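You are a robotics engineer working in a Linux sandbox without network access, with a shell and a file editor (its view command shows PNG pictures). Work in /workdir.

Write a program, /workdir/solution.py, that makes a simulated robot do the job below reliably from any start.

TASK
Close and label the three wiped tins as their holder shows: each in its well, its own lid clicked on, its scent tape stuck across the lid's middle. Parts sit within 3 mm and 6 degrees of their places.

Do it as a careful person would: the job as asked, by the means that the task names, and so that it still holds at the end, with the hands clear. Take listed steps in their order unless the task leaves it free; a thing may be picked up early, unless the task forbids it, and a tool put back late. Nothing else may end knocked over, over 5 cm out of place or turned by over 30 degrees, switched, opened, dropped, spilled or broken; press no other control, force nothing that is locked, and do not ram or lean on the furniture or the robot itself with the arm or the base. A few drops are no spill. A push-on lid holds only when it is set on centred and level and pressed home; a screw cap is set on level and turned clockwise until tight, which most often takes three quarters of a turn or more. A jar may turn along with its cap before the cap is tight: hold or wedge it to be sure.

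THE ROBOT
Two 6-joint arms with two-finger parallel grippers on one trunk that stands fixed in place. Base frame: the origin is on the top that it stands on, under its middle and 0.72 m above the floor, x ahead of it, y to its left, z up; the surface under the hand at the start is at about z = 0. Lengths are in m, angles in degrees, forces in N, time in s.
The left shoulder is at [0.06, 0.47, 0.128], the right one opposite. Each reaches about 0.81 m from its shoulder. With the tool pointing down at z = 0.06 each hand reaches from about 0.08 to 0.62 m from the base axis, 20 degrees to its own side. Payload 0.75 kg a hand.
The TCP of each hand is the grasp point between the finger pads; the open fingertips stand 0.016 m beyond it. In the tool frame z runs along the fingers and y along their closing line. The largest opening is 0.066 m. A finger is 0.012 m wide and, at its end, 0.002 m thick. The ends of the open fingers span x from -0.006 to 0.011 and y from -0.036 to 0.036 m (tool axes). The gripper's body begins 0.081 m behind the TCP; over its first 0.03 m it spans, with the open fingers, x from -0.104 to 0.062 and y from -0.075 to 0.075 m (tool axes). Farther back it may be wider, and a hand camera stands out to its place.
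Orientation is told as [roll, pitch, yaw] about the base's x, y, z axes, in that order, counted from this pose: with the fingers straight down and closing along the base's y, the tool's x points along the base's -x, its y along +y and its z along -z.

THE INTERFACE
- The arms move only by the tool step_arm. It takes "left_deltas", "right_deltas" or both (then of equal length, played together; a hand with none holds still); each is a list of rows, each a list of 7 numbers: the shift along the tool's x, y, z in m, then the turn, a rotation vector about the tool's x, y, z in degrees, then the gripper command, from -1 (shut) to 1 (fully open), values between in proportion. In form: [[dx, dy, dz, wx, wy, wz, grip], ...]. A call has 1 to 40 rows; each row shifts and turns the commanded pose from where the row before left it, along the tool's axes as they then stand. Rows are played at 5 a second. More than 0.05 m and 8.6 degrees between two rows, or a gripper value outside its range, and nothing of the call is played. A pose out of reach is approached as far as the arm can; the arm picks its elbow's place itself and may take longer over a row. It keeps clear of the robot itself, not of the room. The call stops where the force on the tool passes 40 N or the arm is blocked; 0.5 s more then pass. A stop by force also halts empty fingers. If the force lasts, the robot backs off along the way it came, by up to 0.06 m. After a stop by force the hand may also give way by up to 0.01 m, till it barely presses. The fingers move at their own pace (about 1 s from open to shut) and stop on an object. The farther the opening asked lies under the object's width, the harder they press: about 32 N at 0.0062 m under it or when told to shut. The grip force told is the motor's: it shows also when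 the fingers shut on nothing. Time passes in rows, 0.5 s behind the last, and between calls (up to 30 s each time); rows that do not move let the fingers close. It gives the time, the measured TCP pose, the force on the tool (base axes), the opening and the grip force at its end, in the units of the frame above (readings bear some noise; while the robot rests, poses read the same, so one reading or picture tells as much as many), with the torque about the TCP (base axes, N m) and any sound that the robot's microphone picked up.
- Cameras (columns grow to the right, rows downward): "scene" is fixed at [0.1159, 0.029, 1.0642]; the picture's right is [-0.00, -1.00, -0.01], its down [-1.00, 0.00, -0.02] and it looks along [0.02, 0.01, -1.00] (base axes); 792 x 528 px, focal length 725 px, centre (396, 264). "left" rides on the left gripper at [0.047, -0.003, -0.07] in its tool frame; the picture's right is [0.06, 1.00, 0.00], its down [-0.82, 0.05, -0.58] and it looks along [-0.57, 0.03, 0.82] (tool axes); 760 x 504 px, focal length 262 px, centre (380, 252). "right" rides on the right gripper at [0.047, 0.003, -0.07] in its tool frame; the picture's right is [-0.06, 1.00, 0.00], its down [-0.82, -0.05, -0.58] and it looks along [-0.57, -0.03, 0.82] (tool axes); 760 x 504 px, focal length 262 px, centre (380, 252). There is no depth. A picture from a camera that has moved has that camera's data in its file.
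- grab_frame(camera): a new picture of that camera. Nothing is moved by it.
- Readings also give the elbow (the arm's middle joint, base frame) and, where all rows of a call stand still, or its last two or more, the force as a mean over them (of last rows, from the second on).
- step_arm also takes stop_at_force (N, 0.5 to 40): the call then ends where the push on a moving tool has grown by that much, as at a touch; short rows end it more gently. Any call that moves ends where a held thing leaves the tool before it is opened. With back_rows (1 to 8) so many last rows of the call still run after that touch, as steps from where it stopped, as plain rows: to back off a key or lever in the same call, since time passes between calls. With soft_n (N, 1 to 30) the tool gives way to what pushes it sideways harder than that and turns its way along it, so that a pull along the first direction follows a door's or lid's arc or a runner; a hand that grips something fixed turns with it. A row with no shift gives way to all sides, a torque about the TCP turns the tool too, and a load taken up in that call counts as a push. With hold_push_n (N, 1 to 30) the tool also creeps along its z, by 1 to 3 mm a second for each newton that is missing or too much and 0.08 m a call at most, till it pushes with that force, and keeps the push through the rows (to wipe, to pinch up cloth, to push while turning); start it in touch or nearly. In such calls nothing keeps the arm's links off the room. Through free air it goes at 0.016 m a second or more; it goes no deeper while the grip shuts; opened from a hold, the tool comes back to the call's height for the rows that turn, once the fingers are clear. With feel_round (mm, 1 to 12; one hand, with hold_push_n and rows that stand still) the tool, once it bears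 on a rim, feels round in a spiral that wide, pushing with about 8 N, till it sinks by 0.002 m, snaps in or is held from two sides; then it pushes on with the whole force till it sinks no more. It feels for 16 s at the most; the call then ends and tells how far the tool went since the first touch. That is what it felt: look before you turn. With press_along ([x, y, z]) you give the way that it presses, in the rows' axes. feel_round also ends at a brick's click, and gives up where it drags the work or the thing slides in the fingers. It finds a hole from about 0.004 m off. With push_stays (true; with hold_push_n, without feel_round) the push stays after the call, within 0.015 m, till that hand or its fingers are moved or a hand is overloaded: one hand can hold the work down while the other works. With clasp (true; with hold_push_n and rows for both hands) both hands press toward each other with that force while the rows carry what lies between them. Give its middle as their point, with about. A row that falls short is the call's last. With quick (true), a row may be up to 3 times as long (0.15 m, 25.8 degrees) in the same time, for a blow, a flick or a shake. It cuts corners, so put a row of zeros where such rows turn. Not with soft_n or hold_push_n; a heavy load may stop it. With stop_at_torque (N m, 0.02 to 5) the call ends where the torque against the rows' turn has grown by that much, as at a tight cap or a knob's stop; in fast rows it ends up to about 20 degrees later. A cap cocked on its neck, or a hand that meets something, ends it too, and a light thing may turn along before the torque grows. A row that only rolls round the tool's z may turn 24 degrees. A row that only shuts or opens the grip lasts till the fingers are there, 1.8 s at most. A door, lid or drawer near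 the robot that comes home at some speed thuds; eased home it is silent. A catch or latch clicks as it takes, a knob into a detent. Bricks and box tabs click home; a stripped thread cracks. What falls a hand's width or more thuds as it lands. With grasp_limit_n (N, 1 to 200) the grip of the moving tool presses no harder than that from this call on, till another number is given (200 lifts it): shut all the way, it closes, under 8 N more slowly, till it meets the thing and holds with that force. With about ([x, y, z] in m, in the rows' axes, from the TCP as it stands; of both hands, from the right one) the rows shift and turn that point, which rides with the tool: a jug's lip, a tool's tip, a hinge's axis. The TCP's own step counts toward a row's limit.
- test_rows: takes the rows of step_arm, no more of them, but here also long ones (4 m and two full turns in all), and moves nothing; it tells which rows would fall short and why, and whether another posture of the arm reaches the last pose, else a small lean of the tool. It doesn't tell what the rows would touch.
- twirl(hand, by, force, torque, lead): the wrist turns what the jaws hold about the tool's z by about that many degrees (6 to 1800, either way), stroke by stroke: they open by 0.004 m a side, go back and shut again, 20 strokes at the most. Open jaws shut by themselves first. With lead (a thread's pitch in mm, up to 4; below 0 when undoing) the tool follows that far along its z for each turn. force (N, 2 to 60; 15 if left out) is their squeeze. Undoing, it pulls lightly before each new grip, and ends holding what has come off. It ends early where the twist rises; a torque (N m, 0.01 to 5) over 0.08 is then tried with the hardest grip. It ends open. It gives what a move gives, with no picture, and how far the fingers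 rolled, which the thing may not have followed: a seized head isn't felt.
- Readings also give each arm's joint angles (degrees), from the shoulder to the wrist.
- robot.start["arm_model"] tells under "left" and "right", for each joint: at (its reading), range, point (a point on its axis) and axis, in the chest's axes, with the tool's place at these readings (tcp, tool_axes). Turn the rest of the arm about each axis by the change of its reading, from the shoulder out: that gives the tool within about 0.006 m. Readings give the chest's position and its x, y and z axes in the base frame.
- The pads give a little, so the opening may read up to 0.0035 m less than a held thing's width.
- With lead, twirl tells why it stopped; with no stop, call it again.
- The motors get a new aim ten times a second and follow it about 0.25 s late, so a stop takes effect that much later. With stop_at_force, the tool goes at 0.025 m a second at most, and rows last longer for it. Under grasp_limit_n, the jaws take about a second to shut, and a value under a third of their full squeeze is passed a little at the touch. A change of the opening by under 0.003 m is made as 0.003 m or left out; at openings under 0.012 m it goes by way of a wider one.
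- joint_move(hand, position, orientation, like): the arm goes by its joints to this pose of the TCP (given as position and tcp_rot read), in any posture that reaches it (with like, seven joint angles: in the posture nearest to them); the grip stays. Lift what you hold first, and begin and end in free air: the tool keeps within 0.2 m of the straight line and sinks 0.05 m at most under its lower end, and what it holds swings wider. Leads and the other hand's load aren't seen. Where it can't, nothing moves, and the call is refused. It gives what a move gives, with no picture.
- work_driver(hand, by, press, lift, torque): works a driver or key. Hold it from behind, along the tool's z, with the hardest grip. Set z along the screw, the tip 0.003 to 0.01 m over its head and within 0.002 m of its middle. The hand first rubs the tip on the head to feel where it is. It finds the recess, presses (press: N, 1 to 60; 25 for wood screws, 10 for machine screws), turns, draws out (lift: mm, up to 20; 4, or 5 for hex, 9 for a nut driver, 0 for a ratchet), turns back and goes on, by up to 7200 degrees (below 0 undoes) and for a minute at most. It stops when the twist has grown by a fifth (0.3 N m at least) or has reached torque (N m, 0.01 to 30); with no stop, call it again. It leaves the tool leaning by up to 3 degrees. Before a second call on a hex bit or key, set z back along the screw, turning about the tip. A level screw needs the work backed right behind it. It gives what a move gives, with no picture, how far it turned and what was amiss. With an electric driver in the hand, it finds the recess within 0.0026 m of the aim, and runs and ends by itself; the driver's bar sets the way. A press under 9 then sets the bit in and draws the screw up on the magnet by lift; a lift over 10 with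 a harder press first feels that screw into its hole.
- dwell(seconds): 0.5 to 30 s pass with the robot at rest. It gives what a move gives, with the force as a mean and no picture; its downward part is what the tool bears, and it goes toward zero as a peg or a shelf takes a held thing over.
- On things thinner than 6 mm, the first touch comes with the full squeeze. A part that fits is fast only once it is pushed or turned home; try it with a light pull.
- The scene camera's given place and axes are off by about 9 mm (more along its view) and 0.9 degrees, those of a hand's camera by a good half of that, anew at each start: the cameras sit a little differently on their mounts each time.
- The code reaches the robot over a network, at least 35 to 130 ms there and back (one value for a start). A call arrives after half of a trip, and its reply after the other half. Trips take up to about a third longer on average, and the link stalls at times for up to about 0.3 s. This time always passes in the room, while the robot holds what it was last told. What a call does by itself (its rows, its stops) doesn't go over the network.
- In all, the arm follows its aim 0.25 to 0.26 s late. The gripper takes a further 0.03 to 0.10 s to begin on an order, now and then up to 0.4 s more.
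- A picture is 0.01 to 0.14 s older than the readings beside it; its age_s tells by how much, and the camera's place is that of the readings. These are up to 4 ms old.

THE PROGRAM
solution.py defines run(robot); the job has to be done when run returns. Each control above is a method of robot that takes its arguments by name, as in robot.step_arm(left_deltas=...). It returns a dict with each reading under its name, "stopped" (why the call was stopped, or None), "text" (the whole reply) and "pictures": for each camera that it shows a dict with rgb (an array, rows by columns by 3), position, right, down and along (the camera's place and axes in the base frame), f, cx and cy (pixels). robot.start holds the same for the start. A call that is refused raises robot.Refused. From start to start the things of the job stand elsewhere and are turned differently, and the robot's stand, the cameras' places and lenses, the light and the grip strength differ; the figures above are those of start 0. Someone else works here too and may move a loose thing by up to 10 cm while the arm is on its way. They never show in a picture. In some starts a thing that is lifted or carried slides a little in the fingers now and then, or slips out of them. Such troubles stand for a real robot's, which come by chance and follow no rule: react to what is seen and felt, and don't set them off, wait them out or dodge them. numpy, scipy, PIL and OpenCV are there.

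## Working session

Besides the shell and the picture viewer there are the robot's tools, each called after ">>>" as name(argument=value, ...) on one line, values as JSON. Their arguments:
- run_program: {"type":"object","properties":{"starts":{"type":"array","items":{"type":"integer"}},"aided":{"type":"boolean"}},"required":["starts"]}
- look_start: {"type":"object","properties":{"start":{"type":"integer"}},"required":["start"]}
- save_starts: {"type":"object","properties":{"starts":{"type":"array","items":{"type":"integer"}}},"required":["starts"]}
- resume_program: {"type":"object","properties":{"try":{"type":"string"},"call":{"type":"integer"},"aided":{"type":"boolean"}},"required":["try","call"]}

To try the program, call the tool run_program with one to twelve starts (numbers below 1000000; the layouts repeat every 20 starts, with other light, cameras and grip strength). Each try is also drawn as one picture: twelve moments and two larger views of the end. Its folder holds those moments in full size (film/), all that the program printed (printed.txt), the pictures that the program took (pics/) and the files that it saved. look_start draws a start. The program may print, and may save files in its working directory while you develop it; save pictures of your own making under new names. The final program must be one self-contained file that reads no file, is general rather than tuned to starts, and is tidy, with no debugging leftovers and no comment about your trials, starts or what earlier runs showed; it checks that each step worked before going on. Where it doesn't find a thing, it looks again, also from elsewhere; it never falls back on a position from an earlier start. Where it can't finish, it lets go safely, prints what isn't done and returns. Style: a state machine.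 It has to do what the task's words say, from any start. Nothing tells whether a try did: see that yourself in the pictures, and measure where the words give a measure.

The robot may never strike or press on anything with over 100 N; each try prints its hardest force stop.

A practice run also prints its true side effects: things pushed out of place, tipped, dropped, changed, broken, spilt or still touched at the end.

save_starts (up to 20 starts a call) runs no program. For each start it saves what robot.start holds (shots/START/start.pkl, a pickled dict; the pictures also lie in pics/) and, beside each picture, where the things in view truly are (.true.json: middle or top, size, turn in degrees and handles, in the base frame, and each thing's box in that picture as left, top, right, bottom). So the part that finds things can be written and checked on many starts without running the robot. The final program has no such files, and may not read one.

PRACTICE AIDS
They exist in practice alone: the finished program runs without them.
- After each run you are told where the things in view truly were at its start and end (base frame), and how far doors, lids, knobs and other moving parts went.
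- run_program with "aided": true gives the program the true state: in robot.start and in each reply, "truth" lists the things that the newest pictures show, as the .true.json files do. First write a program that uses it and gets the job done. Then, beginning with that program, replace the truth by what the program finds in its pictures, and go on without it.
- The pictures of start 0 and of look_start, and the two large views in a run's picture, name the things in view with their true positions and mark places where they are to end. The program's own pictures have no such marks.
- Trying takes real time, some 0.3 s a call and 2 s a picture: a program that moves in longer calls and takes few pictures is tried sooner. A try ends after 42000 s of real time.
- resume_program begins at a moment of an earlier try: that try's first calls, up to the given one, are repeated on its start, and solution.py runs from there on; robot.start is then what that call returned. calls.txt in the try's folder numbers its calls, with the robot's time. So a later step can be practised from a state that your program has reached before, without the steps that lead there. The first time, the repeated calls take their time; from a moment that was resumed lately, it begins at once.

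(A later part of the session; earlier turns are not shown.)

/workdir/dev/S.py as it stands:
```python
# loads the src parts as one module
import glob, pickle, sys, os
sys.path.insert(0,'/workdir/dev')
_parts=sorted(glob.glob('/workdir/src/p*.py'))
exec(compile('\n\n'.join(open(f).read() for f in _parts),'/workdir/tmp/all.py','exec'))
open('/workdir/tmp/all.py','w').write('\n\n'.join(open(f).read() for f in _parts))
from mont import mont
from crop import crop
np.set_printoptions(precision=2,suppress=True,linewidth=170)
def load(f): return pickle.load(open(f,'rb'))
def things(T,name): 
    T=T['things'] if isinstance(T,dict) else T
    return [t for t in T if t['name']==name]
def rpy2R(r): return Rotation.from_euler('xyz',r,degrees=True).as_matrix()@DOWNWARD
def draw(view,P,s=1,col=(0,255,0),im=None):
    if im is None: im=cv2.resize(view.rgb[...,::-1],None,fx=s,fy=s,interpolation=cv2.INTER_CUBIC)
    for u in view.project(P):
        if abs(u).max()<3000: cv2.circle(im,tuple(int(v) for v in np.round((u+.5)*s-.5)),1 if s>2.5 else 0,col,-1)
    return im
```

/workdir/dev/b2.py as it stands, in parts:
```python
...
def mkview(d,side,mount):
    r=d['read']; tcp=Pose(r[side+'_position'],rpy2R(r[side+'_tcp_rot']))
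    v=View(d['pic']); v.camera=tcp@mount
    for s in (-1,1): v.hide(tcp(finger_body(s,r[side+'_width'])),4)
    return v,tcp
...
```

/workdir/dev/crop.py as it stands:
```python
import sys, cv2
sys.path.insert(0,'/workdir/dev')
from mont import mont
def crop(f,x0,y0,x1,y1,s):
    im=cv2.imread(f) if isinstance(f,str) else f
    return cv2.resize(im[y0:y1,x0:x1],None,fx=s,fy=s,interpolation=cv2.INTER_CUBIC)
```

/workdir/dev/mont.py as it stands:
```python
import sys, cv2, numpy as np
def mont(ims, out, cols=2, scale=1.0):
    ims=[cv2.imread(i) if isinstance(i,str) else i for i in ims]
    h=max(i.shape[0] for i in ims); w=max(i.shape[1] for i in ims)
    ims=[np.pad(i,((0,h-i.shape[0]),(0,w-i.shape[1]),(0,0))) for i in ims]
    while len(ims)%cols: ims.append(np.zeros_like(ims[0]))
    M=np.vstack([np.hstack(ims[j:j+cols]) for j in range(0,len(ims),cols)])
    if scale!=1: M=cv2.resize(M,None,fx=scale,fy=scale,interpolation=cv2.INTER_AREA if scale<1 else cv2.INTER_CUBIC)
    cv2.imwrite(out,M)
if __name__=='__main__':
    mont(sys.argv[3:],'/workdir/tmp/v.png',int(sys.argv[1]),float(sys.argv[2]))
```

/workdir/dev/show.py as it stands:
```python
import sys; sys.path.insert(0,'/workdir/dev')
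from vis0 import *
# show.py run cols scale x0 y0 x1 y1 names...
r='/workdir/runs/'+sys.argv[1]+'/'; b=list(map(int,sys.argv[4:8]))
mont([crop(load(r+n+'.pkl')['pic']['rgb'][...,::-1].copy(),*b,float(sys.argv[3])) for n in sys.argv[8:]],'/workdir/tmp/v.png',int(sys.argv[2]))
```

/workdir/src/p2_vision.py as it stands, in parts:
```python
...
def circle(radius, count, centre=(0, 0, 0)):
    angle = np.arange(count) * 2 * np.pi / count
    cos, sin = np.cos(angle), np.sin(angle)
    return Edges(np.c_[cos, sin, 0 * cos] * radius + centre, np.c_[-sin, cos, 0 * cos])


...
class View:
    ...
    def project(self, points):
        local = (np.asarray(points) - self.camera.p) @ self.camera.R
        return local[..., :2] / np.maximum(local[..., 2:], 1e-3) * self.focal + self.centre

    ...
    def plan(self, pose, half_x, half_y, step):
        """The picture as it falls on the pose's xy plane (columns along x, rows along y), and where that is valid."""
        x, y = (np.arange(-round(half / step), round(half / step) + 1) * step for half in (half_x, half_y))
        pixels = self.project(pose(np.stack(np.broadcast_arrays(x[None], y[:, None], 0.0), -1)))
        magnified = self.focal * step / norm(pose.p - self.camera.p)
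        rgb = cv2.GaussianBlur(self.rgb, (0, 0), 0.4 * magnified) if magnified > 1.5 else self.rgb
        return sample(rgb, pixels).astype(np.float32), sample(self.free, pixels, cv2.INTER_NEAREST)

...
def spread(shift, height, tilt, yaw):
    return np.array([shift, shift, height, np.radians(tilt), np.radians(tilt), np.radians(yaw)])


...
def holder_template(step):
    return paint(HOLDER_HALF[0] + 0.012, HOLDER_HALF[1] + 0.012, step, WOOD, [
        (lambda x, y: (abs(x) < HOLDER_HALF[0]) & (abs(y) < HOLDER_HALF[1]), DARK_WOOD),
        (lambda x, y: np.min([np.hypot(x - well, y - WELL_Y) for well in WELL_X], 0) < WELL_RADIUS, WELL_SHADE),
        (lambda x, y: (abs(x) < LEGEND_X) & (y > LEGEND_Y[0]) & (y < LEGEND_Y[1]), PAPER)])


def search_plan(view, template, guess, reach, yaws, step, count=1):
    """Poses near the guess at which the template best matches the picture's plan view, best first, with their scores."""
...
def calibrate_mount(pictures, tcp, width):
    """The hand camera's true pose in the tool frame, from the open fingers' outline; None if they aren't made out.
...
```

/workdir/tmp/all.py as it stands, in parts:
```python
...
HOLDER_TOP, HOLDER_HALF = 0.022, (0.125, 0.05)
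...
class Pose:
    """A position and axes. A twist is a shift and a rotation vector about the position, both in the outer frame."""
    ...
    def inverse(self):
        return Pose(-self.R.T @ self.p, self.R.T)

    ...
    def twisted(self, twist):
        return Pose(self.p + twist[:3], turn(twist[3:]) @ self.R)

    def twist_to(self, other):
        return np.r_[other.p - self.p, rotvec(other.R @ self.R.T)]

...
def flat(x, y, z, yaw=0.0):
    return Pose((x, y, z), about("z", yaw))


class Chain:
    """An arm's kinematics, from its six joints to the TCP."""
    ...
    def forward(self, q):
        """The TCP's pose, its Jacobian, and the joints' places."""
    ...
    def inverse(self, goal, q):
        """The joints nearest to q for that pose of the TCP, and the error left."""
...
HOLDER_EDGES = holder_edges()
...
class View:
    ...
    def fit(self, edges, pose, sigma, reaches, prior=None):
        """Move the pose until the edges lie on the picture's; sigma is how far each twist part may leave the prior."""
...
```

View /workdir/tmp/v.png

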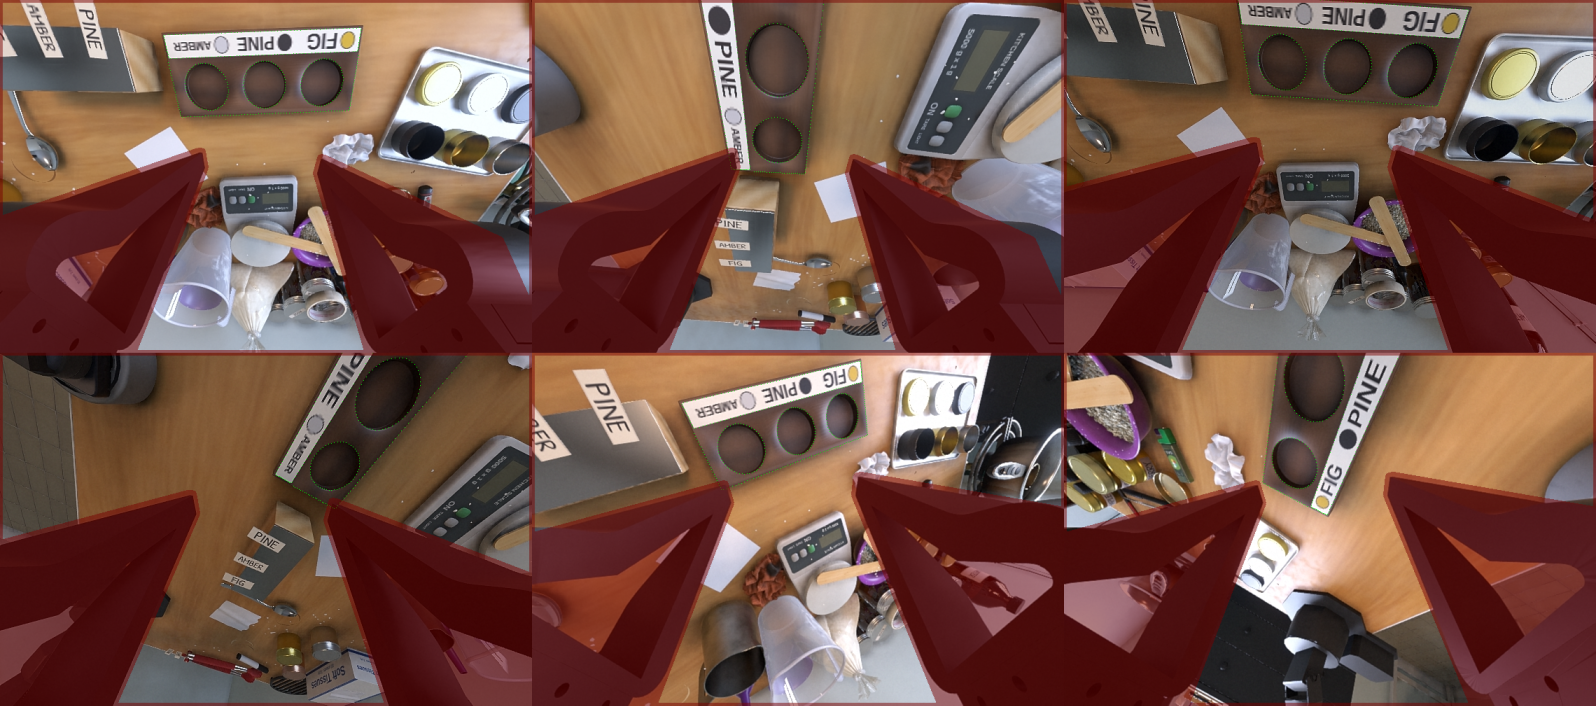

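```bash
cd /workdir && cat > dev/b3.py <<'EOF'
from S import *
from scipy.optimize import least_squares
F=load('tmp/fits.pkl'); U=np.array([1e3,1e3,1e3,57.3,57.3,57.3])
def grav(K,q):
    tcp,J,pts=K.forward(q); ax=J[3:].T
    cm=[((pts[1]+pts[2])/2,0.8,1),((pts[2]+pts[4])/2,0.7,2),((pts[4]*.55+tcp.p*.45),0.9,4)]
    return np.array([sum(m*9.81*np.cross(ax[j],c-pts[j])[2] for c,m,k in cm if k>=j) for j in range(6)])
for run,d in F.items():
    st=load(f'runs/{run}/start.pkl'); side=d['side']; K=Chain(st['arm_model'][side],np.array(st['chest position'])); H0=Pose(*d['H'])
    log=load(f'runs/{run}/log.pkl')
    L=[dict(l,sign=g['sign']) for l,g in zip(d['L'],log) if l['quality']>.7]
    for l in L:
        l['T']=Pose(*l['tcp']); l['qq']=K.inverse(l['T'],l['q'][K.used])[0]; l['g']=grav(K,l['qq'])
        l['W']=np.linalg.cholesky(np.linalg.inv(np.linalg.inv(l['info'])+np.diag((.05/U)**2))).T
    print(run,len(L),'ik-vs-read',np.abs(np.degrees([l['qq']-l['q'][K.used] for l in L])).max(0))
    for name,use in [('off',(1,0,0,0)),('off+tool',(1,1,0,0)),('off+tool+flex',(1,1,1,0)),('+back',(1,1,1,1))]:
        def res(x,raw=False):
            H=H0.twisted(np.r_[x[0:2],0,0,0,x[2]]); o=[]
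            for l in L:
                T=K.forward(l['qq']+x[3:9]+use[2]*x[15:21]*l['g']+use[3]*x[21:27]*l['sign'])[0]@Pose().twisted(use[1]*x[9:15])
                e=(l['T']@T.inverse()@H).twist_to(Pose(*l['fit']))
                o.append(e if raw else l['W']@e)
            if raw: return np.array(o)
            return np.r_[np.concatenate(o),x[:3]/[.0004,.0004,.006],x[3:9]/.05,x[9:15]/([.002]*3+[.01]*3),x[15:21]/.02,x[21:27]/.005]
        r=least_squares(res,np.zeros(27),x_scale=.01); x=r.x
        print(' ',name.ljust(14),'chi',round(np.sqrt(np.mean(r.fun[:6*len(L)]**2)),2),'rms',np.sqrt((res(x,True)**2).mean(0))*U,'off',np.degrees(x[3:9]))
        if use[1]: print('       tool',x[9:15]*U,'flex' if use[2] else '',np.degrees(x[15:21]) if use[2] else '',np.degrees(x[21:27]) if use[3] else '')
        if name=='off+tool+flex':
            q=np.radians(st[side+'_joint angles'])[K.used]; print('       err at start',K.forward(q)[0].twist_to(K.forward(q+x[3:9]+x[15:21]*grav(K,q))[0]@Pose().twisted(x[9:15]))*U, 'g',grav(K,q))
EOF
python3 dev/b3.py
```

```text
008_start1 18 ik-vs-read [0.09 0.08 0.13 0.09 0.09 0.1 ]
  off            chi 2.76 rms [0.52 0.56 0.92 0.54 0.39 0.14] off [-0.15 -0.42  0.44 -0.01  0.08  2.24]
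  off+tool       chi 1.32 rms [0.29 0.24 0.62 0.31 0.53 0.1 ] off [-0.18 -0.34  0.33 -0.06  0.17  2.22]
       tool [ 0.14 -0.11 -0.45  0.    0.32 -0.09]   
  off+tool+flex  chi 1.19 rms [0.26 0.26 0.58 0.25 0.59 0.1 ] off [-0.17  0.04  0.66 -0.08  0.19  2.23]
       tool [ 0.03 -0.03 -1.25  0.02  0.39 -0.09] flex [ 0.    0.02  0.15  0.3  -0.12  0.  ] 
       err at start [0.26 1.79 1.2  0.21 0.45 2.49] g [ 0.   -5.46 -3.66 -0.    0.01  0.  ]
  +back          chi 1.13 rms [0.25 0.24 0.59 0.25 0.57 0.11] off [-0.15 -0.    0.7  -0.09  0.23  2.22]
       tool [ 0.13  0.04 -1.12  0.05  0.36 -0.09] flex [-0.    0.02  0.16  0.24 -0.15  0.  ] [ 0.   -0.   -0.01 -0.    0.01  0.03]
008_start17 18 ik-vs-read [0.1  0.08 0.09 0.08 0.09 0.15]
  off            chi 2.24 rms [0.52 0.33 0.85 0.56 0.71 0.13] off [-1.12 -0.24  0.39  2.96 -0.36  0.25]
  off+tool       chi 1.71 rms [0.29 0.26 0.76 0.41 0.68 0.13] off [-1.13 -0.18  0.36  2.96 -0.33  0.26]
       tool [ 0.48 -0.34 -0.51 -0.2  -0.   -0.01]   
  off+tool+flex  chi 1.57 rms [0.27 0.24 0.66 0.37 0.77 0.12] off [-1.14  0.39  0.35  2.99 -0.27  0.23]
       tool [ 0.65 -0.16 -1.68 -0.14 -0.03 -0.01] flex [-0.    0.03  0.07  0.35  0.16  0.  ] 
       err at start [-0.41 -5.01  0.17 -2.62  0.92  0.77] g [ 0.   -3.28 -3.59  0.    0.01  0.  ]
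  +back          chi 1.49 rms [0.24 0.23 0.68 0.37 0.75 0.13] off [-1.14  0.35  0.84  2.99 -0.28  0.24]
       tool [ 0.67 -0.2  -1.62 -0.17 -0.04 -0.01] flex [0.   0.03 0.19 0.31 0.07 0.  ] [ 0.   -0.01  0.02 -0.    0.    0.03]
008_start20 18 ik-vs-read [0.08 0.12 0.14 0.12 0.1  0.13]
  off            chi 2.25 rms [0.31 0.42 0.57 0.34 0.39 0.1 ] off [ 2.88  0.3  -0.13 -2.51 -4.64  2.48]
  off+tool       chi 1.84 rms [0.26 0.34 0.42 0.28 0.45 0.09] off [ 2.83  0.49 -0.34 -2.54 -4.47  2.26]
       tool [ 0.8  -0.09 -0.67  0.09  0.01 -0.09]   
  off+tool+flex  chi 1.89 rms [0.28 0.34 0.38 0.29 0.54 0.08] off [ 2.86  0.09  0.28 -2.56 -4.63  2.39]
       tool [ 0.26 -0.07 -1.18  0.13  0.13 -0.1 ] flex [ 0.   -0.03  0.06 -0.1   0.44  0.  ] 
       err at start [  6.62 -19.02  -0.51  -0.57  -4.87  -0.48] g [ 0.   -5.72 -3.67  0.    0.01  0.  ]
  +back          chi 1.8 rms [0.27 0.31 0.41 0.3  0.45 0.09] off [ 2.88  0.11  0.36 -2.57 -4.57  2.43]
       tool [ 0.53 -0.15 -0.81  0.06  0.02 -0.1 ] flex [ 0.   -0.02  0.09 -0.2   0.34 -0.  ] [ 0.02 -0.   -0.01  0.01 -0.01 -0.  ]
009_start1 20 ik-vs-read [0.08 0.06 0.11 0.1  0.1  0.14]
  off            chi 1.54 rms [0.17 0.35 0.37 0.14 0.79 0.07] off [-1.41 -0.38  0.24  3.94  0.2   0.07]
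  off+tool       chi 1.46 rms [0.19 0.31 0.36 0.13 0.81 0.05] off [-1.44 -0.39  0.26  4.    0.22  0.04]
       tool [ 0.13  0.25 -0.25  0.13 -0.08  0.  ]   
  off+tool+flex  chi 1.29 rms [0.15 0.3  0.28 0.13 0.84 0.05] off [-1.43 -0.25  0.55  4.01  0.27  0.01]
       tool [ 0.13  0.23 -2.17  0.14 -0.13  0.  ] flex [ 0.   -0.01  0.09  0.48  0.13  0.  ] 
       err at start [-2.7   0.12  2.86  2.03  3.22 -0.95] g [ 0.   -7.05 -3.64 -0.    0.01  0.  ]
  +back          chi 1.29 rms [0.14 0.31 0.28 0.14 0.85 0.05] off [-1.43 -0.31  0.57  4.01  0.26  0.03]
       tool [ 0.12  0.19 -2.12  0.13 -0.13  0.  ] flex [ 0.   -0.02  0.09  0.45  0.14 -0.  ] [-0.    0.01 -0.01 -0.    0.   -0.01]
009_start20 19 ik-vs-read [0.07 0.13 0.26 0.1  0.16 0.1 ]
  off            chi 2.9 rms [0.48 0.51 0.88 0.36 0.35 0.07] off [ 0.21  0.09  0.03 -0.58 -0.11 -3.57]
  off+tool       chi 1.46 rms [0.21 0.39 0.66 0.34 0.36 0.07] off [ 0.28  0.19 -0.01 -0.72 -0.16 -3.1 ]
       tool [ 0.53  0.01 -1.02 -0.02  0.1  -0.12]   
  off+tool+flex  chi 1.43 rms [0.2  0.36 0.61 0.33 0.36 0.07] off [ 0.28  0.03  0.13 -0.72 -0.16 -3.11]
       tool [ 0.5  -0.01 -1.01 -0.03  0.09 -0.12] flex [ 0.   -0.01  0.01 -0.04  0.09  0.  ] 
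       err at start [-0.17  0.36 -0.54 -0.42 -0.4   3.39] g [ 0.   -7.49 -3.61  0.    0.01  0.  ]
  +back          chi 1.36 rms [0.2  0.37 0.55 0.32 0.36 0.06] off [ 0.28  0.14  0.05 -0.72 -0.12 -3.12]
       tool [ 0.42  0.08 -1.06  0.01  0.11 -0.12] flex [-0.   -0.    0.   -0.03  0.05  0.  ] [-0.01 -0.02 -0.01  0.    0.   -0.02]
```

```bash
cd /workdir && cat > dev/b4.py <<'EOF'
from S import *
def grav(K,q):
    tcp,J,pts=K.forward(q); ax=J[3:].T
    return np.array([np.cross(ax[1],pts[2]-pts[1])[2],np.cross(ax[2],pts[4]-pts[2])[2],np.cross(ax[2],tcp.p-pts[4])[2],np.cross(ax[3],tcp.p-pts[4])[2],np.cross(ax[4],tcp.p-pts[4])[2]])
A=[]
for k,(run,side) in enumerate([('008_start1','left'),('008_start17','left'),('008_start20','left'),('009_start1','right'),('009_start20','right')]):
    st=load(f'runs/{run}/start.pkl'); K=Chain(st['arm_model'][side],np.array(st['chest position']))
    for g in load(f'runs/{run}/log.pkl'):
        A.append(dict(k=k,lag=np.degrees(g['qc']-g['q']),s=g['sign'],g=grav(K,g['q']),mv=np.degrees(g['q']-g['q1']),tau=g['tau']))
lag=np.array([a['lag'] for a in A]); s=np.array([a['s'] for a in A]); G=np.array([a['g'] for a in A]); k=np.array([a['k'] for a in A]); mv=np.array([a['mv'] for a in A]); tau=np.array([a['tau'] for a in A])
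print(K.axes,K.points,K.limits*57.3)
for j in range(6):
    for sg in (-1,1):
        m=(s[:,j]==sg)
        x={1:G[:,0]+G[:,1]+.3*G[:,2],2:G[:,1]+.3*G[:,2],3:G[:,3],4:G[:,4]}.get(j,0*G[:,0])
        X=np.c_[np.ones(m.sum()),x[m]]; c=np.linalg.lstsq(X,lag[m,j],rcond=None)[0]; r=lag[m,j]-X@c
        print('j',j+1,sg,'mean',lag[m,j].mean().round(2),'sd',lag[m,j].std().round(2),'fit',c,'res',r.std().round(2),'by run',np.array([r[k[m]==i].mean() for i in range(5)]),'xrange',x.min().round(2),x.max().round(2),'tau',tau[m,j].mean().round(2),tau[m,j].std().round(2))
x=G[:,0]+G[:,1]+.3*G[:,2]
for i in range(5):
    m=np.where(k==i)[0]; m=m[np.argsort(x[m])]
    print(i,[(round(x[n],2),round(lag[n,1],2)) for n in m if s[n,1]<0].__repr__().replace('np.float64',''))
    print(i,[(round(x[n],2),round(lag[n,1],2)) for n in m if s[n,1]>0].__repr__().replace('np.float64',''))
EOF
python3 dev/b4.py; cat dev/e4.py; tail -5 runs/008_start1/calls.txt | cut -c1-300
```

```text
[[ 0.    0.    1.  ]
 [-0.81  0.59  0.  ]
 [-0.81  0.59  0.  ]
 [ 0.58  0.8   0.18]
 [-0.81  0.59  0.  ]
 [-0.01 -0.01 -1.  ]] [[ 0.06 -0.47  0.08]
 [ 0.06 -0.47  0.13]
 [ 0.18 -0.31  0.36]
 [ 0.29 -0.15  0.4 ]
 [ 0.35 -0.07  0.42]
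 [ 0.35 -0.07  0.31]] [[-175.01 -104.01    2.   -175.01 -105.01 -175.01]
 [ 175.01   70.01  178.01  175.01  126.01  175.01]]
j 1 -1 mean -0.16 sd 0.11 fit [-0.16  0.  ] res 0.11 by run [-0.1   0.01 -0.03  0.08 -0.02] xrange -0.0 -0.0 tau 0.14 0.58
j 1 1 mean 0.15 sd 0.11 fit [0.15 0.  ] res 0.11 by run [ 0.01  0.04  0.02 -0.09 -0.  ] xrange -0.0 -0.0 tau -0.41 0.63
j 2 -1 mean -2.31 sd 0.43 fit [0.11 5.42] res 0.19 by run [ 0.05 -0.09  0.04  0.09 -0.11] xrange -0.57 -0.18 tau 1.23 1.73
j 2 1 mean -0.18 sd 0.21 fit [0.24 0.97] res 0.19 by run [-0.04  0.01 -0.03  0.11  0.  ] xrange -0.57 -0.18 tau -0.39 1.77
j 3 -1 mean -0.74 sd 0.33 fit [0.85 5.25] res 0.32 by run [-0.1  -0.13  0.23 -0.09  0.28] xrange -0.33 -0.28 tau 3.13 1.42
j 3 1 mean -0.03 sd 0.29 fit [-0.32 -0.95] res 0.29 by run [ 0.03  0.1  -0.09 -0.15  0.08] xrange -0.33 -0.28 tau -2.78 1.81
j 4 -1 mean -0.13 sd 0.21 fit [-0.11  1.94] res 0.19 by run [ 0.01 -0.   -0.03  0.07 -0.06] xrange -0.1 0.09 tau 0.09 0.28
j 4 1 mean 0.15 sd 0.19 fit [0.16 3.28] res 0.13 by run [-0.02  0.04  0.01 -0.01 -0.02] xrange -0.1 0.09 tau 0.03 0.24
j 5 -1 mean -0.28 sd 0.21 fit [-0.26  0.58] res 0.21 by run [ 0.14 -0.02 -0.06  0.04 -0.15] xrange -0.11 0.07 tau -0.23 2.5
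j 5 1 mean 0.13 sd 0.24 fit [0.16 0.75] res 0.24 by run [ 0.02  0.09 -0.05  0.08 -0.11] xrange -0.11 0.07 tau -0.35 2.09
j 6 -1 mean -0.18 sd 0.21 fit [-0.18  0.  ] res 0.21 by run [-0.08 -0.06  0.1   0.02  0.  ] xrange -0.0 -0.0 tau 0.03 0.04
j 6 1 mean 0.19 sd 0.24 fit [0.19 0.  ] res 0.24 by run [-0.06  0.06 -0.01 -0.06  0.07] xrange -0.0 -0.0 tau -0.02 0.03
0 [((-0.54), (-2.62)), ((-0.49), (-2.46)), ((-0.4), (-2.04)), ((-0.38), (-1.76)), ((-0.37), (-2.12)), ((-0.33), (-1.58))]
0 [((-0.53), (-0.47)), ((-0.49), (-0.43)), ((-0.48), (0.16)), ((-0.45), (-0.7)), ((-0.37), (-0.15)), ((-0.35), (-0.09)), ((-0.35), (-0.07)), ((-0.34), (-0.08)), ((-0.32), (-0.18)), ((-0.32), (-0.02)), ((-0.23), (0.2)), ((-0.18), (-0.12))]
1 [((-0.5), (-2.56)), ((-0.47), (-2.66)), ((-0.45), (-2.47)), ((-0.44), (-2.39)), ((-0.41), (-2.14)), ((-0.41), (-2.24)), ((-0.36), (-1.95)), ((-0.36), (-1.84)), ((-0.35), (-1.8)), ((-0.29), (-1.64))]
1 [((-0.48), (-0.39)), ((-0.44), (-0.15)), ((-0.39), (0.0)), ((-0.34), (-0.11)), ((-0.34), (-0.14)), ((-0.34), (0.08)), ((-0.27), (0.03)), ((-0.24), (-0.1))]
2 [((-0.49), (-2.88)), ((-0.49), (-2.93)), ((-0.46), (-2.01)), ((-0.46), (-2.31)), ((-0.45), (-2.14)), ((-0.41), (-2.21)), ((-0.4), (-2.05)), ((-0.39), (-1.75)), ((-0.34), (-1.42))]
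2 [((-0.51), (-0.27)), ((-0.5), (-0.54)), ((-0.49), (-0.41)), ((-0.48), (0.11)), ((-0.48), (-0.31)), ((-0.46), (0.1)), ((-0.43), (-0.37)), ((-0.41), (-0.33)), ((-0.32), (-0.1))]
3 [((-0.56), (-2.59)), ((-0.55), (-2.46)), ((-0.53), (-2.79)), ((-0.52), (-2.85)), ((-0.52), (-2.35)), ((-0.5), (-2.57)), ((-0.49), (-2.45)), ((-0.43), (-1.87)), ((-0.43), (-2.17)), ((-0.42), (-2.19)), ((-0.4), (-2.24)), ((-0.4), (-2.03)), ((-0.4), (-1.89)), ((-0.36), (-1.93))]
3 [((-0.56), (-0.16)), ((-0.47), (-0.01)), ((-0.47), (-0.31)), ((-0.45), (0.13)), ((-0.39), (-0.17)), ((-0.38), (-0.02))]
4 [((-0.57), (-3.27)), ((-0.56), (-2.82)), ((-0.55), (-3.1)), ((-0.53), (-2.92)), ((-0.53), (-2.88)), ((-0.51), (-2.7)), ((-0.49), (-2.74)), ((-0.44), (-2.21)), ((-0.37), (-1.99))]
4 [((-0.57), (-0.58)), ((-0.56), (-0.22)), ((-0.54), (-0.53)), ((-0.53), (-0.28)), ((-0.52), (-0.03)), ((-0.51), (-0.08)), ((-0.5), (0.06)), ((-0.5), (-0.3)), ((-0.44), (-0.16)), ((-0.43), (-0.34)), ((-0.43), (-0.22))]
def run(robot):
    VERB[0] = False; log = []
    for side, poses in [('left', [([0.25, 0.39, 0.16], rpy2R([0, 0, 0])), ([0.25, 0.05, 0.16], rpy2R([0, 0, 0])), ([0.25, 0.42, 0.22], rpy2R([0, 0, 0]))]),
                        ('right', [([0.22, -0.15, 0.2], rpy2R([0, 0, 90])), ([0.22, -0.15, 0.17], tapeR(0, 30)), ([0.26, 0.12, 0.15], tapeR(70, 30))])]:
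        A = Arm(robot, side); K = Chain(robot.start, side)
        for k, (p, R) in enumerate(poses):
            r = robot.joint_move(hand=side, position=list(p), orientation=[float(v) for v in R2rpy(R)]); A.read(r); A.cp, A.cR = np.array(p), R
            print(side, r['t'], r['stopped'], A.p - p, r[side + '_joint angles'])
            if (side, k) in (('left', 2), ('right', 0)): continue
            q = np.radians(r[side + '_joint angles'])[K.keep]; q0 = K.ik(np.array(p), R, q)
            seq = [0, 0] + list(np.arange(1, 7) * .4) + [2.4] * 2 + list(2.4 - np.arange(1, 13) * .4) + [-2.4] * 2 + [2, -2, 0, 2, 0, 0]
            for d in seq:
                qc = q0 + np.radians(d); a, B, _ = K.fk(qc); r = A.go(a, B, turn=8.5)
                q = K.ik(A.p, A.R, q); J = K.fk(q)[2]
                log.append(dict(side=side, k=k, d=d, t=r['t'], qc=qc, q=q, qr=np.radians(r[side + '_joint angles'])[K.keep], tau=J.T @ np.r_[A.f, r[side + '_ft_torque']]))
    pickle.dump(log, open('log.pkl', 'wb'))
57 59.4 s grab_frame
58 60.4 s step_arm
59 63.1 s step_arm
60 75.3 s step_arm
61 76.2 s step_arm
```

```bash
cd /workdir && python3 - <<'EOF'
import pickle, numpy as np
np.set_printoptions(precision=2,suppress=True,linewidth=170)
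L=pickle.load(open('runs/007_start0/log.pkl','rb'))
for l in L[:60]: print(l['side'][0],l['k'],round(l['d'],1),np.degrees(l['qc']-l['q']),l['tau'])
EOF
```

```text
l 0 0 [-0.2  -1.04  0.12 -0.01 -0.38 -0.19] [ 0.23 -0.34 -2.91  0.26 -1.21  0.02]
l 0 0 [-0.2  -1.04  0.12 -0.01 -0.38 -0.19] [ 0.45  0.07 -2.38  0.42 -1.26 -0.01]
l 0 0.4 [ 0.23 -0.58  0.04  0.04  0.15  0.21] [-0.19 -0.43 -2.25 -0.31 -1.15 -0.05]
l 0 0.8 [ 0.11 -0.11  0.15  0.1   0.03  0.16] [-0.05 -0.78 -1.39 -0.12 -0.48 -0.02]
l 0 1.2 [ 0.01  0.26 -0.12  0.11  0.32  0.15] [-0.2  -0.57 -1.18 -0.21 -0.49 -0.  ]
l 0 1.6 [ 0.16  0.31 -0.04 -0.01  0.3   0.42] [-0.15 -0.79 -1.3  -0.23 -0.39 -0.02]
l 0 2.0 [ 0.13  0.27  0.07  0.17  0.2  -0.13] [-0.28 -0.9  -1.38 -0.39 -0.34 -0.06]
l 0 2.4 [ 0.24  0.23  0.12 -0.03  0.23  0.13] [-0.09 -0.84 -1.29 -0.17 -0.31 -0.04]
l 0 2.4 [ 0.2   0.23  0.1  -0.03  0.25  0.09] [-0.32 -0.92 -1.63 -0.4  -0.52 -0.01]
l 0 2.4 [ 0.2   0.23  0.1  -0.03  0.25  0.09] [-0.23 -0.81 -1.32 -0.36 -0.41 -0.05]
l 0 2.0 [-0.1  -0.15 -0.33 -0.29 -0.1  -0.24] [0.41 0.15 0.97 0.53 0.39 0.04]
l 0 1.6 [-0.4  -0.54 -0.66 -0.09 -0.19 -0.16] [0.4  0.64 1.08 0.49 0.29 0.02]
l 0 1.2 [-0.63 -1.   -0.49 -0.04 -0.4  -0.49] [0.21 1.13 1.62 0.36 0.28 0.04]
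l 0 0.8 [-0.34 -0.8  -0.74 -0.2  -0.22 -0.19] [0.22 1.3  1.37 0.41 0.01 0.07]
l 0 0.4 [-0.6  -0.98 -0.64 -0.08 -0.47 -0.57] [ 0.11  1.18  1.18  0.17 -0.03 -0.  ]
l 0 -0.0 [-0.25 -0.95 -0.81 -0.25 -0.09 -0.19] [0.07 1.14 1.25 0.23 0.05 0.08]
l 0 -0.4 [-0.32 -1.01 -0.82 -0.11 -0.25 -0.38] [0.32 1.36 1.65 0.44 0.16 0.04]
l 0 -0.8 [-0.06 -0.91 -0.9  -0.28 -0.15 -0.17] [ 0.22  1.31  1.56  0.25  0.16 -0.02]
l 0 -1.2 [-0.21 -0.93 -0.73 -0.1  -0.33 -0.34] [ 0.27  1.13  1.42  0.38  0.09 -0.01]
l 0 -1.6 [-0.27 -0.94 -0.56 -0.02 -0.46 -0.5 ] [0.27 1.06 1.51 0.41 0.25 0.07]
l 0 -2.0 [-0.53 -0.96 -0.7   0.08 -0.41 -0.36] [ 0.14  1.22  1.23  0.3  -0.03  0.05]
l 0 -2.4 [-0.55 -0.88 -0.61  0.08 -0.65 -0.45] [0.16 1.21 1.2  0.28 0.07 0.06]
l 0 -2.4 [-0.55 -0.82 -0.63  0.12 -0.58 -0.45] [0.35 1.35 1.53 0.45 0.2  0.04]
l 0 -2.4 [-0.55 -0.82 -0.63  0.12 -0.58 -0.45] [0.18 1.29 1.37 0.33 0.12 0.06]
l 0 2 [ 0.14  0.37  0.38  0.31 -0.16 -0.07] [-0.05 -0.76 -1.13 -0.18 -0.3  -0.06]
l 0 -2 [-0.29 -0.78 -0.74 -0.35 -0.5  -0.12] [0.3  1.19 1.43 0.41 0.18 0.01]
l 0 0 [ 0.37  0.32  0.42  0.25 -0.41  0.32] [-0.18 -0.8  -1.17 -0.36 -0.29 -0.07]
l 0 2 [0.61 0.52 0.04 0.17 0.1  0.44] [-0.29 -0.79 -1.01 -0.41 -0.23 -0.03]
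l 0 0 [ 0.12 -1.04 -0.51 -0.3  -0.71  0.1 ] [-0.    0.94  1.36  0.12  0.33  0.04]
l 0 0 [ 0.13 -0.85 -0.36 -0.01 -0.63  0.04] [ 0.13  0.95  0.4   0.21 -0.3  -0.01]
l 1 0 [ 0.23 -0.39 -0.71  0.05  0.02  0.13] [-0.43  1.45  4.16 -0.21  2.44 -0.02]
l 1 0 [ 0.23 -0.39 -0.71  0.05  0.02  0.13] [-0.28  1.37  4.06 -0.15  2.41  0.01]
l 1 0.4 [ 0.18 -0.22 -0.34  0.01  0.17  0.13] [-0.72 -0.95  0.1  -0.42  0.41 -0.03]
l 1 0.8 [ 0.19 -0.1  -0.19  0.18  0.34  0.08] [-0.35 -1.67 -1.23 -0.26 -0.26 -0.03]
l 1 1.2 [ 0.27 -0.36  0.07  0.12  0.06  0.15] [ 0.   -1.2  -1.02 -0.1  -0.36 -0.02]
l 1 1.6 [ 0.13 -0.12 -0.29  0.32  0.46 -0.03] [-0.3  -1.79 -1.31 -0.22 -0.12 -0.  ]
l 1 2.0 [ 0.21 -0.31 -0.05 -0.04  0.24  0.12] [-0.81 -1.68 -1.26 -0.42 -0.32 -0.03]
l 1 2.4 [ 0.2  -0.19 -0.04  0.14  0.39  0.11] [-0.51 -1.47 -1.12 -0.3  -0.3  -0.03]
l 1 2.4 [ 0.19 -0.16 -0.09  0.14  0.42  0.09] [ 0.22 -1.56 -1.32  0.02 -0.44  0.  ]
l 1 2.4 [ 0.19 -0.16 -0.09  0.14  0.42  0.09] [-0.26 -1.63 -1.35 -0.19 -0.38 -0.04]
l 1 2.0 [-0.2  -0.63 -0.41 -0.31 -0.12 -0.28] [0.03 0.03 1.61 0.04 1.44 0.05]
l 1 1.6 [-0.29 -1.01 -0.68 -0.13 -0.14 -0.39] [0.08 1.19 2.34 0.08 1.4  0.01]
l 1 1.2 [-0.23 -1.42 -0.75 -0.24 -0.13 -0.3 ] [0.67 2.09 2.75 0.37 1.26 0.04]
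l 1 0.8 [-0.19 -1.92 -0.48 -0.18 -0.3  -0.27] [0.21 1.84 1.91 0.18 0.68 0.03]
l 1 0.4 [-0.35 -2.35 -0.49 -0.02 -0.28 -0.53] [-0.14  1.27 -0.11 -0.   -0.54  0.04]
l 1 -0.0 [-0.25 -2.13 -0.95 -0.18  0.27 -0.4 ] [-0.01  0.7  -1.64  0.06 -1.5   0.04]
l 1 -0.4 [-0.1  -2.39 -0.89 -0.38  0.11 -0.29] [ 0.08  2.31  1.13  0.16 -0.17  0.04]
l 1 -0.8 [-0.2  -2.46 -0.85 -0.11 -0.09 -0.38] [0.67 2.18 1.29 0.4  0.13 0.07]
l 1 -1.2 [-0.17 -2.57 -0.63 -0.11 -0.11 -0.39] [ 0.54  2.19  1.1   0.22 -0.04  0.03]
l 1 -1.6 [-0.27 -2.61 -0.41 -0.05 -0.38 -0.51] [ 0.45  2.7   1.31  0.27 -0.22  0.01]
l 1 -2.0 [-0.24 -2.44 -0.66 -0.15 -0.09  0.02] [ 0.77  2.6   1.44  0.43  0.03 -0.  ]
l 1 -2.4 [-0.34 -2.41 -0.97  0.03  0.07 -0.3 ] [ 0.15  2.48  1.02  0.11 -0.24  0.01]
l 1 -2.4 [-0.25 -2.43 -0.84  0.02 -0.04 -0.21] [ 0.14  2.24  0.75  0.04 -0.35  0.02]
l 1 -2.4 [-0.25 -2.43 -0.84  0.02 -0.04 -0.21] [-0.26  2.49  1.09 -0.14 -0.17 -0.02]
l 1 2 [ 0.07 -0.   -0.23  0.19  0.31  0.04] [-0.13 -1.19 -1.37 -0.11 -0.61 -0.01]
l 1 -2 [-0.25 -2.27 -1.   -0.27 -0.1  -0.39] [-0.06  2.75  1.58  0.12  0.06  0.04]
l 1 0 [ 0.13 -0.07 -0.38  0.32  0.48 -0.01] [ 0.01 -1.59 -1.37 -0.09 -0.44 -0.05]
l 1 2 [ 0.19 -0.31  0.05  0.15  0.21  0.17] [-0.32 -1.57 -1.32 -0.19 -0.38 -0.02]
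l 1 0 [-0.28 -2.04 -1.42 -0.35  0.02 -0.49] [ 0.64  2.07  1.22  0.34  0.1  -0.  ]
l 1 0 [-0.23 -2.04 -1.27 -0.29  0.01 -0.35] [0.06 1.97 1.23 0.11 0.12 0.01]
```

```bash
cd /workdir && python3 dev/show.py 004_start0 2 1 0 0 760 380 t00 t03 t05 t07 && cat dev/e2.py | head -40
```

```text
def run(robot):
    VERB[0] = False
    L, R = Arm(robot, 'left'), Arm(robot, 'right')
    H = np.array(truth(robot.start, 'tin holder')[0]['centre']); H[2] = 0
    T = np.mean([t['centre'] for t in truth(robot.start, 'push lid')], 0); T[2] = 0
    R.go([0.25, -0.35, 0.22], rpy2R([0, 0, 0]))
    k = 0
    for d, e in [((0.02, 0, 0.2), (0, 0, 0)), ((0.03, 0, 0.14), (0, 0, 0)), ((0.03, 0.07, 0.14), (0, 0, 0)), ((0.03, -0.07, 0.14), (0, 0, 0)),
                 ((0.03, 0, 0.14), (0, 0, 0)), ((0.03, 0, 0.09), (0, 0, 0)), ((0.03, 0, 0.14), (0, 0, 0)), ((0.03, 0, 0.14), (0, 0, -45)), ((0.0, 0, 0.14), (0, 0, -90)),
                 ((0.03, 0, 0.14), (0, 20, 0)), ((0.0, 0, 0.14), (0, -10, 0)), ((0.03, 0, 0.14), (-20, 0, 0)), ((0.03, 0, 0.14), (0, 0, 30))]:
        L.go(H + d, rpy2R(e), hold=1); snap(robot, 'left', f'h{k:02d}'); k += 1
    k = 0
    for d, e in [((0.06, 0, 0.2), (0, 0, 0)), ((0.08, 0, 0.13), (0, 0, 0)), ((0.08, 0, 0.08), (0, 0, 0)), ((0.0, 0, 0.08), (0, 0, 0)), ((0.0, 0, 0.05), (0, 0, 0)),
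                 ((0.0, 0.076, 0.07), (0, 0, 0)), ((0.0, -0.076, 0.07), (0, 0, 0)), ((0.06, 0, 0.12), (0, 20, 0))]:
        L.go(T + d, rpy2R(e), hold=1); snap(robot, 'left', f't{k:02d}'); k += 1
    for i, g in enumerate([0.5, 0, -0.5, -1]):
        L.go(g=g, hold=4); snap(robot, 'left', f'g{i}')
    L.go([0.25, 0.42, 0.22], rpy2R([0, 0, 0]), g=1)
    k = 20
    for d, e in [((0.03, -0.08, 0.2), (10, 0, 0)), ((0.03, -0.08, 0.14), (10, 0, 0)), ((0.03, -0.03, 0.14), (20, 0, 0)), ((0.0, -0.03, 0.14), (0, -10, 70)), ((0.0, -0.03, 0.14), (40, 0, -10))]:
        R.go(H + d, rpy2R(e), hold=1); snap(robot, 'right', f'h{k:02d}'); k += 1
```

View /workdir/tmp/v.png

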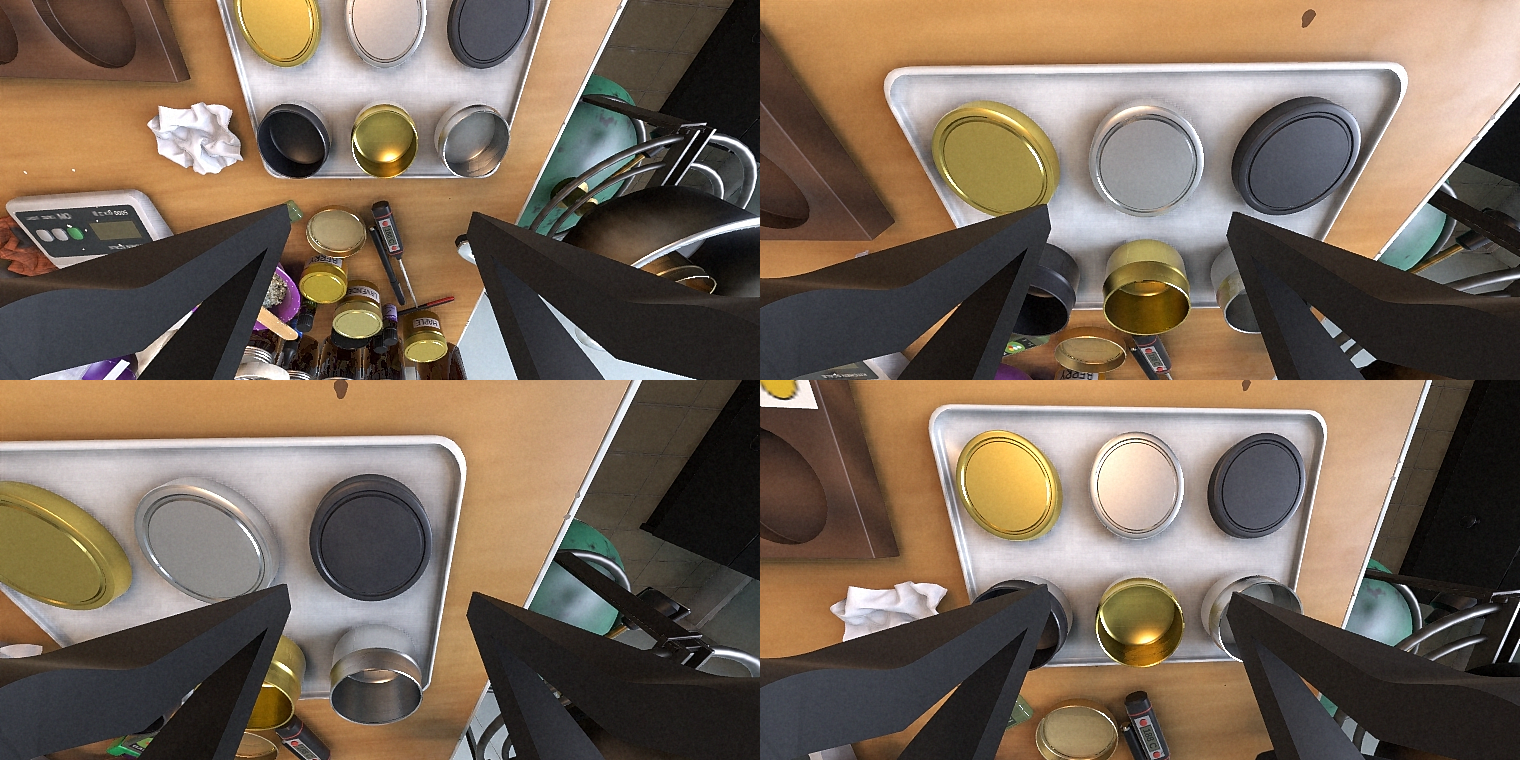

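```bash
cd /workdir && cat > dev/b5.py <<'EOF'
from S import *
from b2 import mkview
from scipy.optimize import least_squares
U=np.array([1e3,1e3,1e3,57.3,57.3,57.3])
def calibrated(k):
    run=f'004_start{k}'; side='left'; st=load(f'shots/{k}/start.pkl'); K=Chain(st['arm_model'][side],np.array(st['chest position']))
    D={os.path.basename(f)[:-4]:load(f) for f in sorted(glob.glob(f'runs/{run}/[ht][01]*.pkl'))}
    r=D['t07']['read']; tcp=Pose(r[side+'_position'],rpy2R(r[side+'_tcp_rot']))
    mount=calibrate_mount([d['pic'] for d in D.values()],tcp,r[side+'_width'])
    h=things(D['h00']['truth'],'tin holder')[0]; H0=flat(*h['centre'][:2],HOLDER_TOP,h['yaw']); L=[]
    for n,d in D.items():
        v,T=mkview(d,side,mount); d['v'],d['T']=v,T; d['q']=K.inverse(T,np.radians(d['read']['left_joint angles'])[K.used])[0]
        if n[0]=='h':
            c=search_plan(v,holder_template(.003),H0,.03,range(-8,9,4),.003,1)
            f=max((v.fit(HOLDER_EDGES,Pose(v.camera.p+(c[0][1].p-v.camera.p)*s,c[0][1].R),spread(.03,.03,5,8),(12,8,5,3,2)) for s in (.93,1,1.07)),key=lambda f:f.agreeing)
            if f.quality>.7: L.append((d,f,np.linalg.cholesky(np.linalg.inv(np.linalg.inv(f.information)+np.diag((.1/U)**2))).T))
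    true=lambda x,d: K.forward(d['q']+x[3:9])[0]@Pose().twisted(x[9:15])
    def res(x):
        H=H0.twisted(np.r_[x[0:2],0,0,0,x[2]])
        return np.r_[np.concatenate([W@(d['T']@true(x,d).inverse()@H).twist_to(f.pose) for d,f,W in L]),x[:3]/[.0004,.0004,.006],x[3:9]/np.radians([2,.5,.5,3,3,3]),x[9:15]/([.001]*3+[.005]*3)]
    r=least_squares(res,np.zeros(15),x_scale=.01); print(len(L),np.sqrt((r.fun**2).mean()),np.degrees(r.x[3:9]),r.x[9:]*U)
    for d in D.values(): d['v'].camera=true(r.x,d)@mount
    return D
if __name__=='__main__':
  ims=[]
  for k in (0,3):
    D=calibrated(k)
    for n,name,z in (('t04','push lid',.016),('t02','wiped tin',.042)):
        d=D[n]; t=sorted(things(d['truth'],name),key=lambda t:t['centre'][1])[1]
        rgb,valid=d['v'].plan(flat(*t['centre'][:2],z),.036,.036,.0002); im=rgb[...,::-1].astype(np.uint8).copy()
        for rr in (20,25,30): cv2.circle(im,(180,180),rr*5,(0,0,255),1)
        ims.append(im)
        u=d['v'].project(np.r_[t['centre'][:2],z]).astype(int); ims.append(cv2.resize(np.pad(d['v'].rgb,((100,100),(100,100),(0,0)))[u[1]+10:u[1]+190,u[0]+10:u[0]+190,::-1],(361,361),interpolation=cv2.INTER_CUBIC))
  mont(ims,'tmp/v.png',4)
EOF
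python3 dev/b5.py
```

```text
13 2.0983366258287544 [ 2.82  0.16  0.22 -2.52 -4.39  2.49] [ 1.16  0.43 -1.4   0.14 -0.33 -0.02]
13 1.3541299707865515 [-0.14 -0.02 -0.11 -1.47  1.79  2.31] [ 0.17 -0.49  0.32 -0.39  0.15 -0.02]
```

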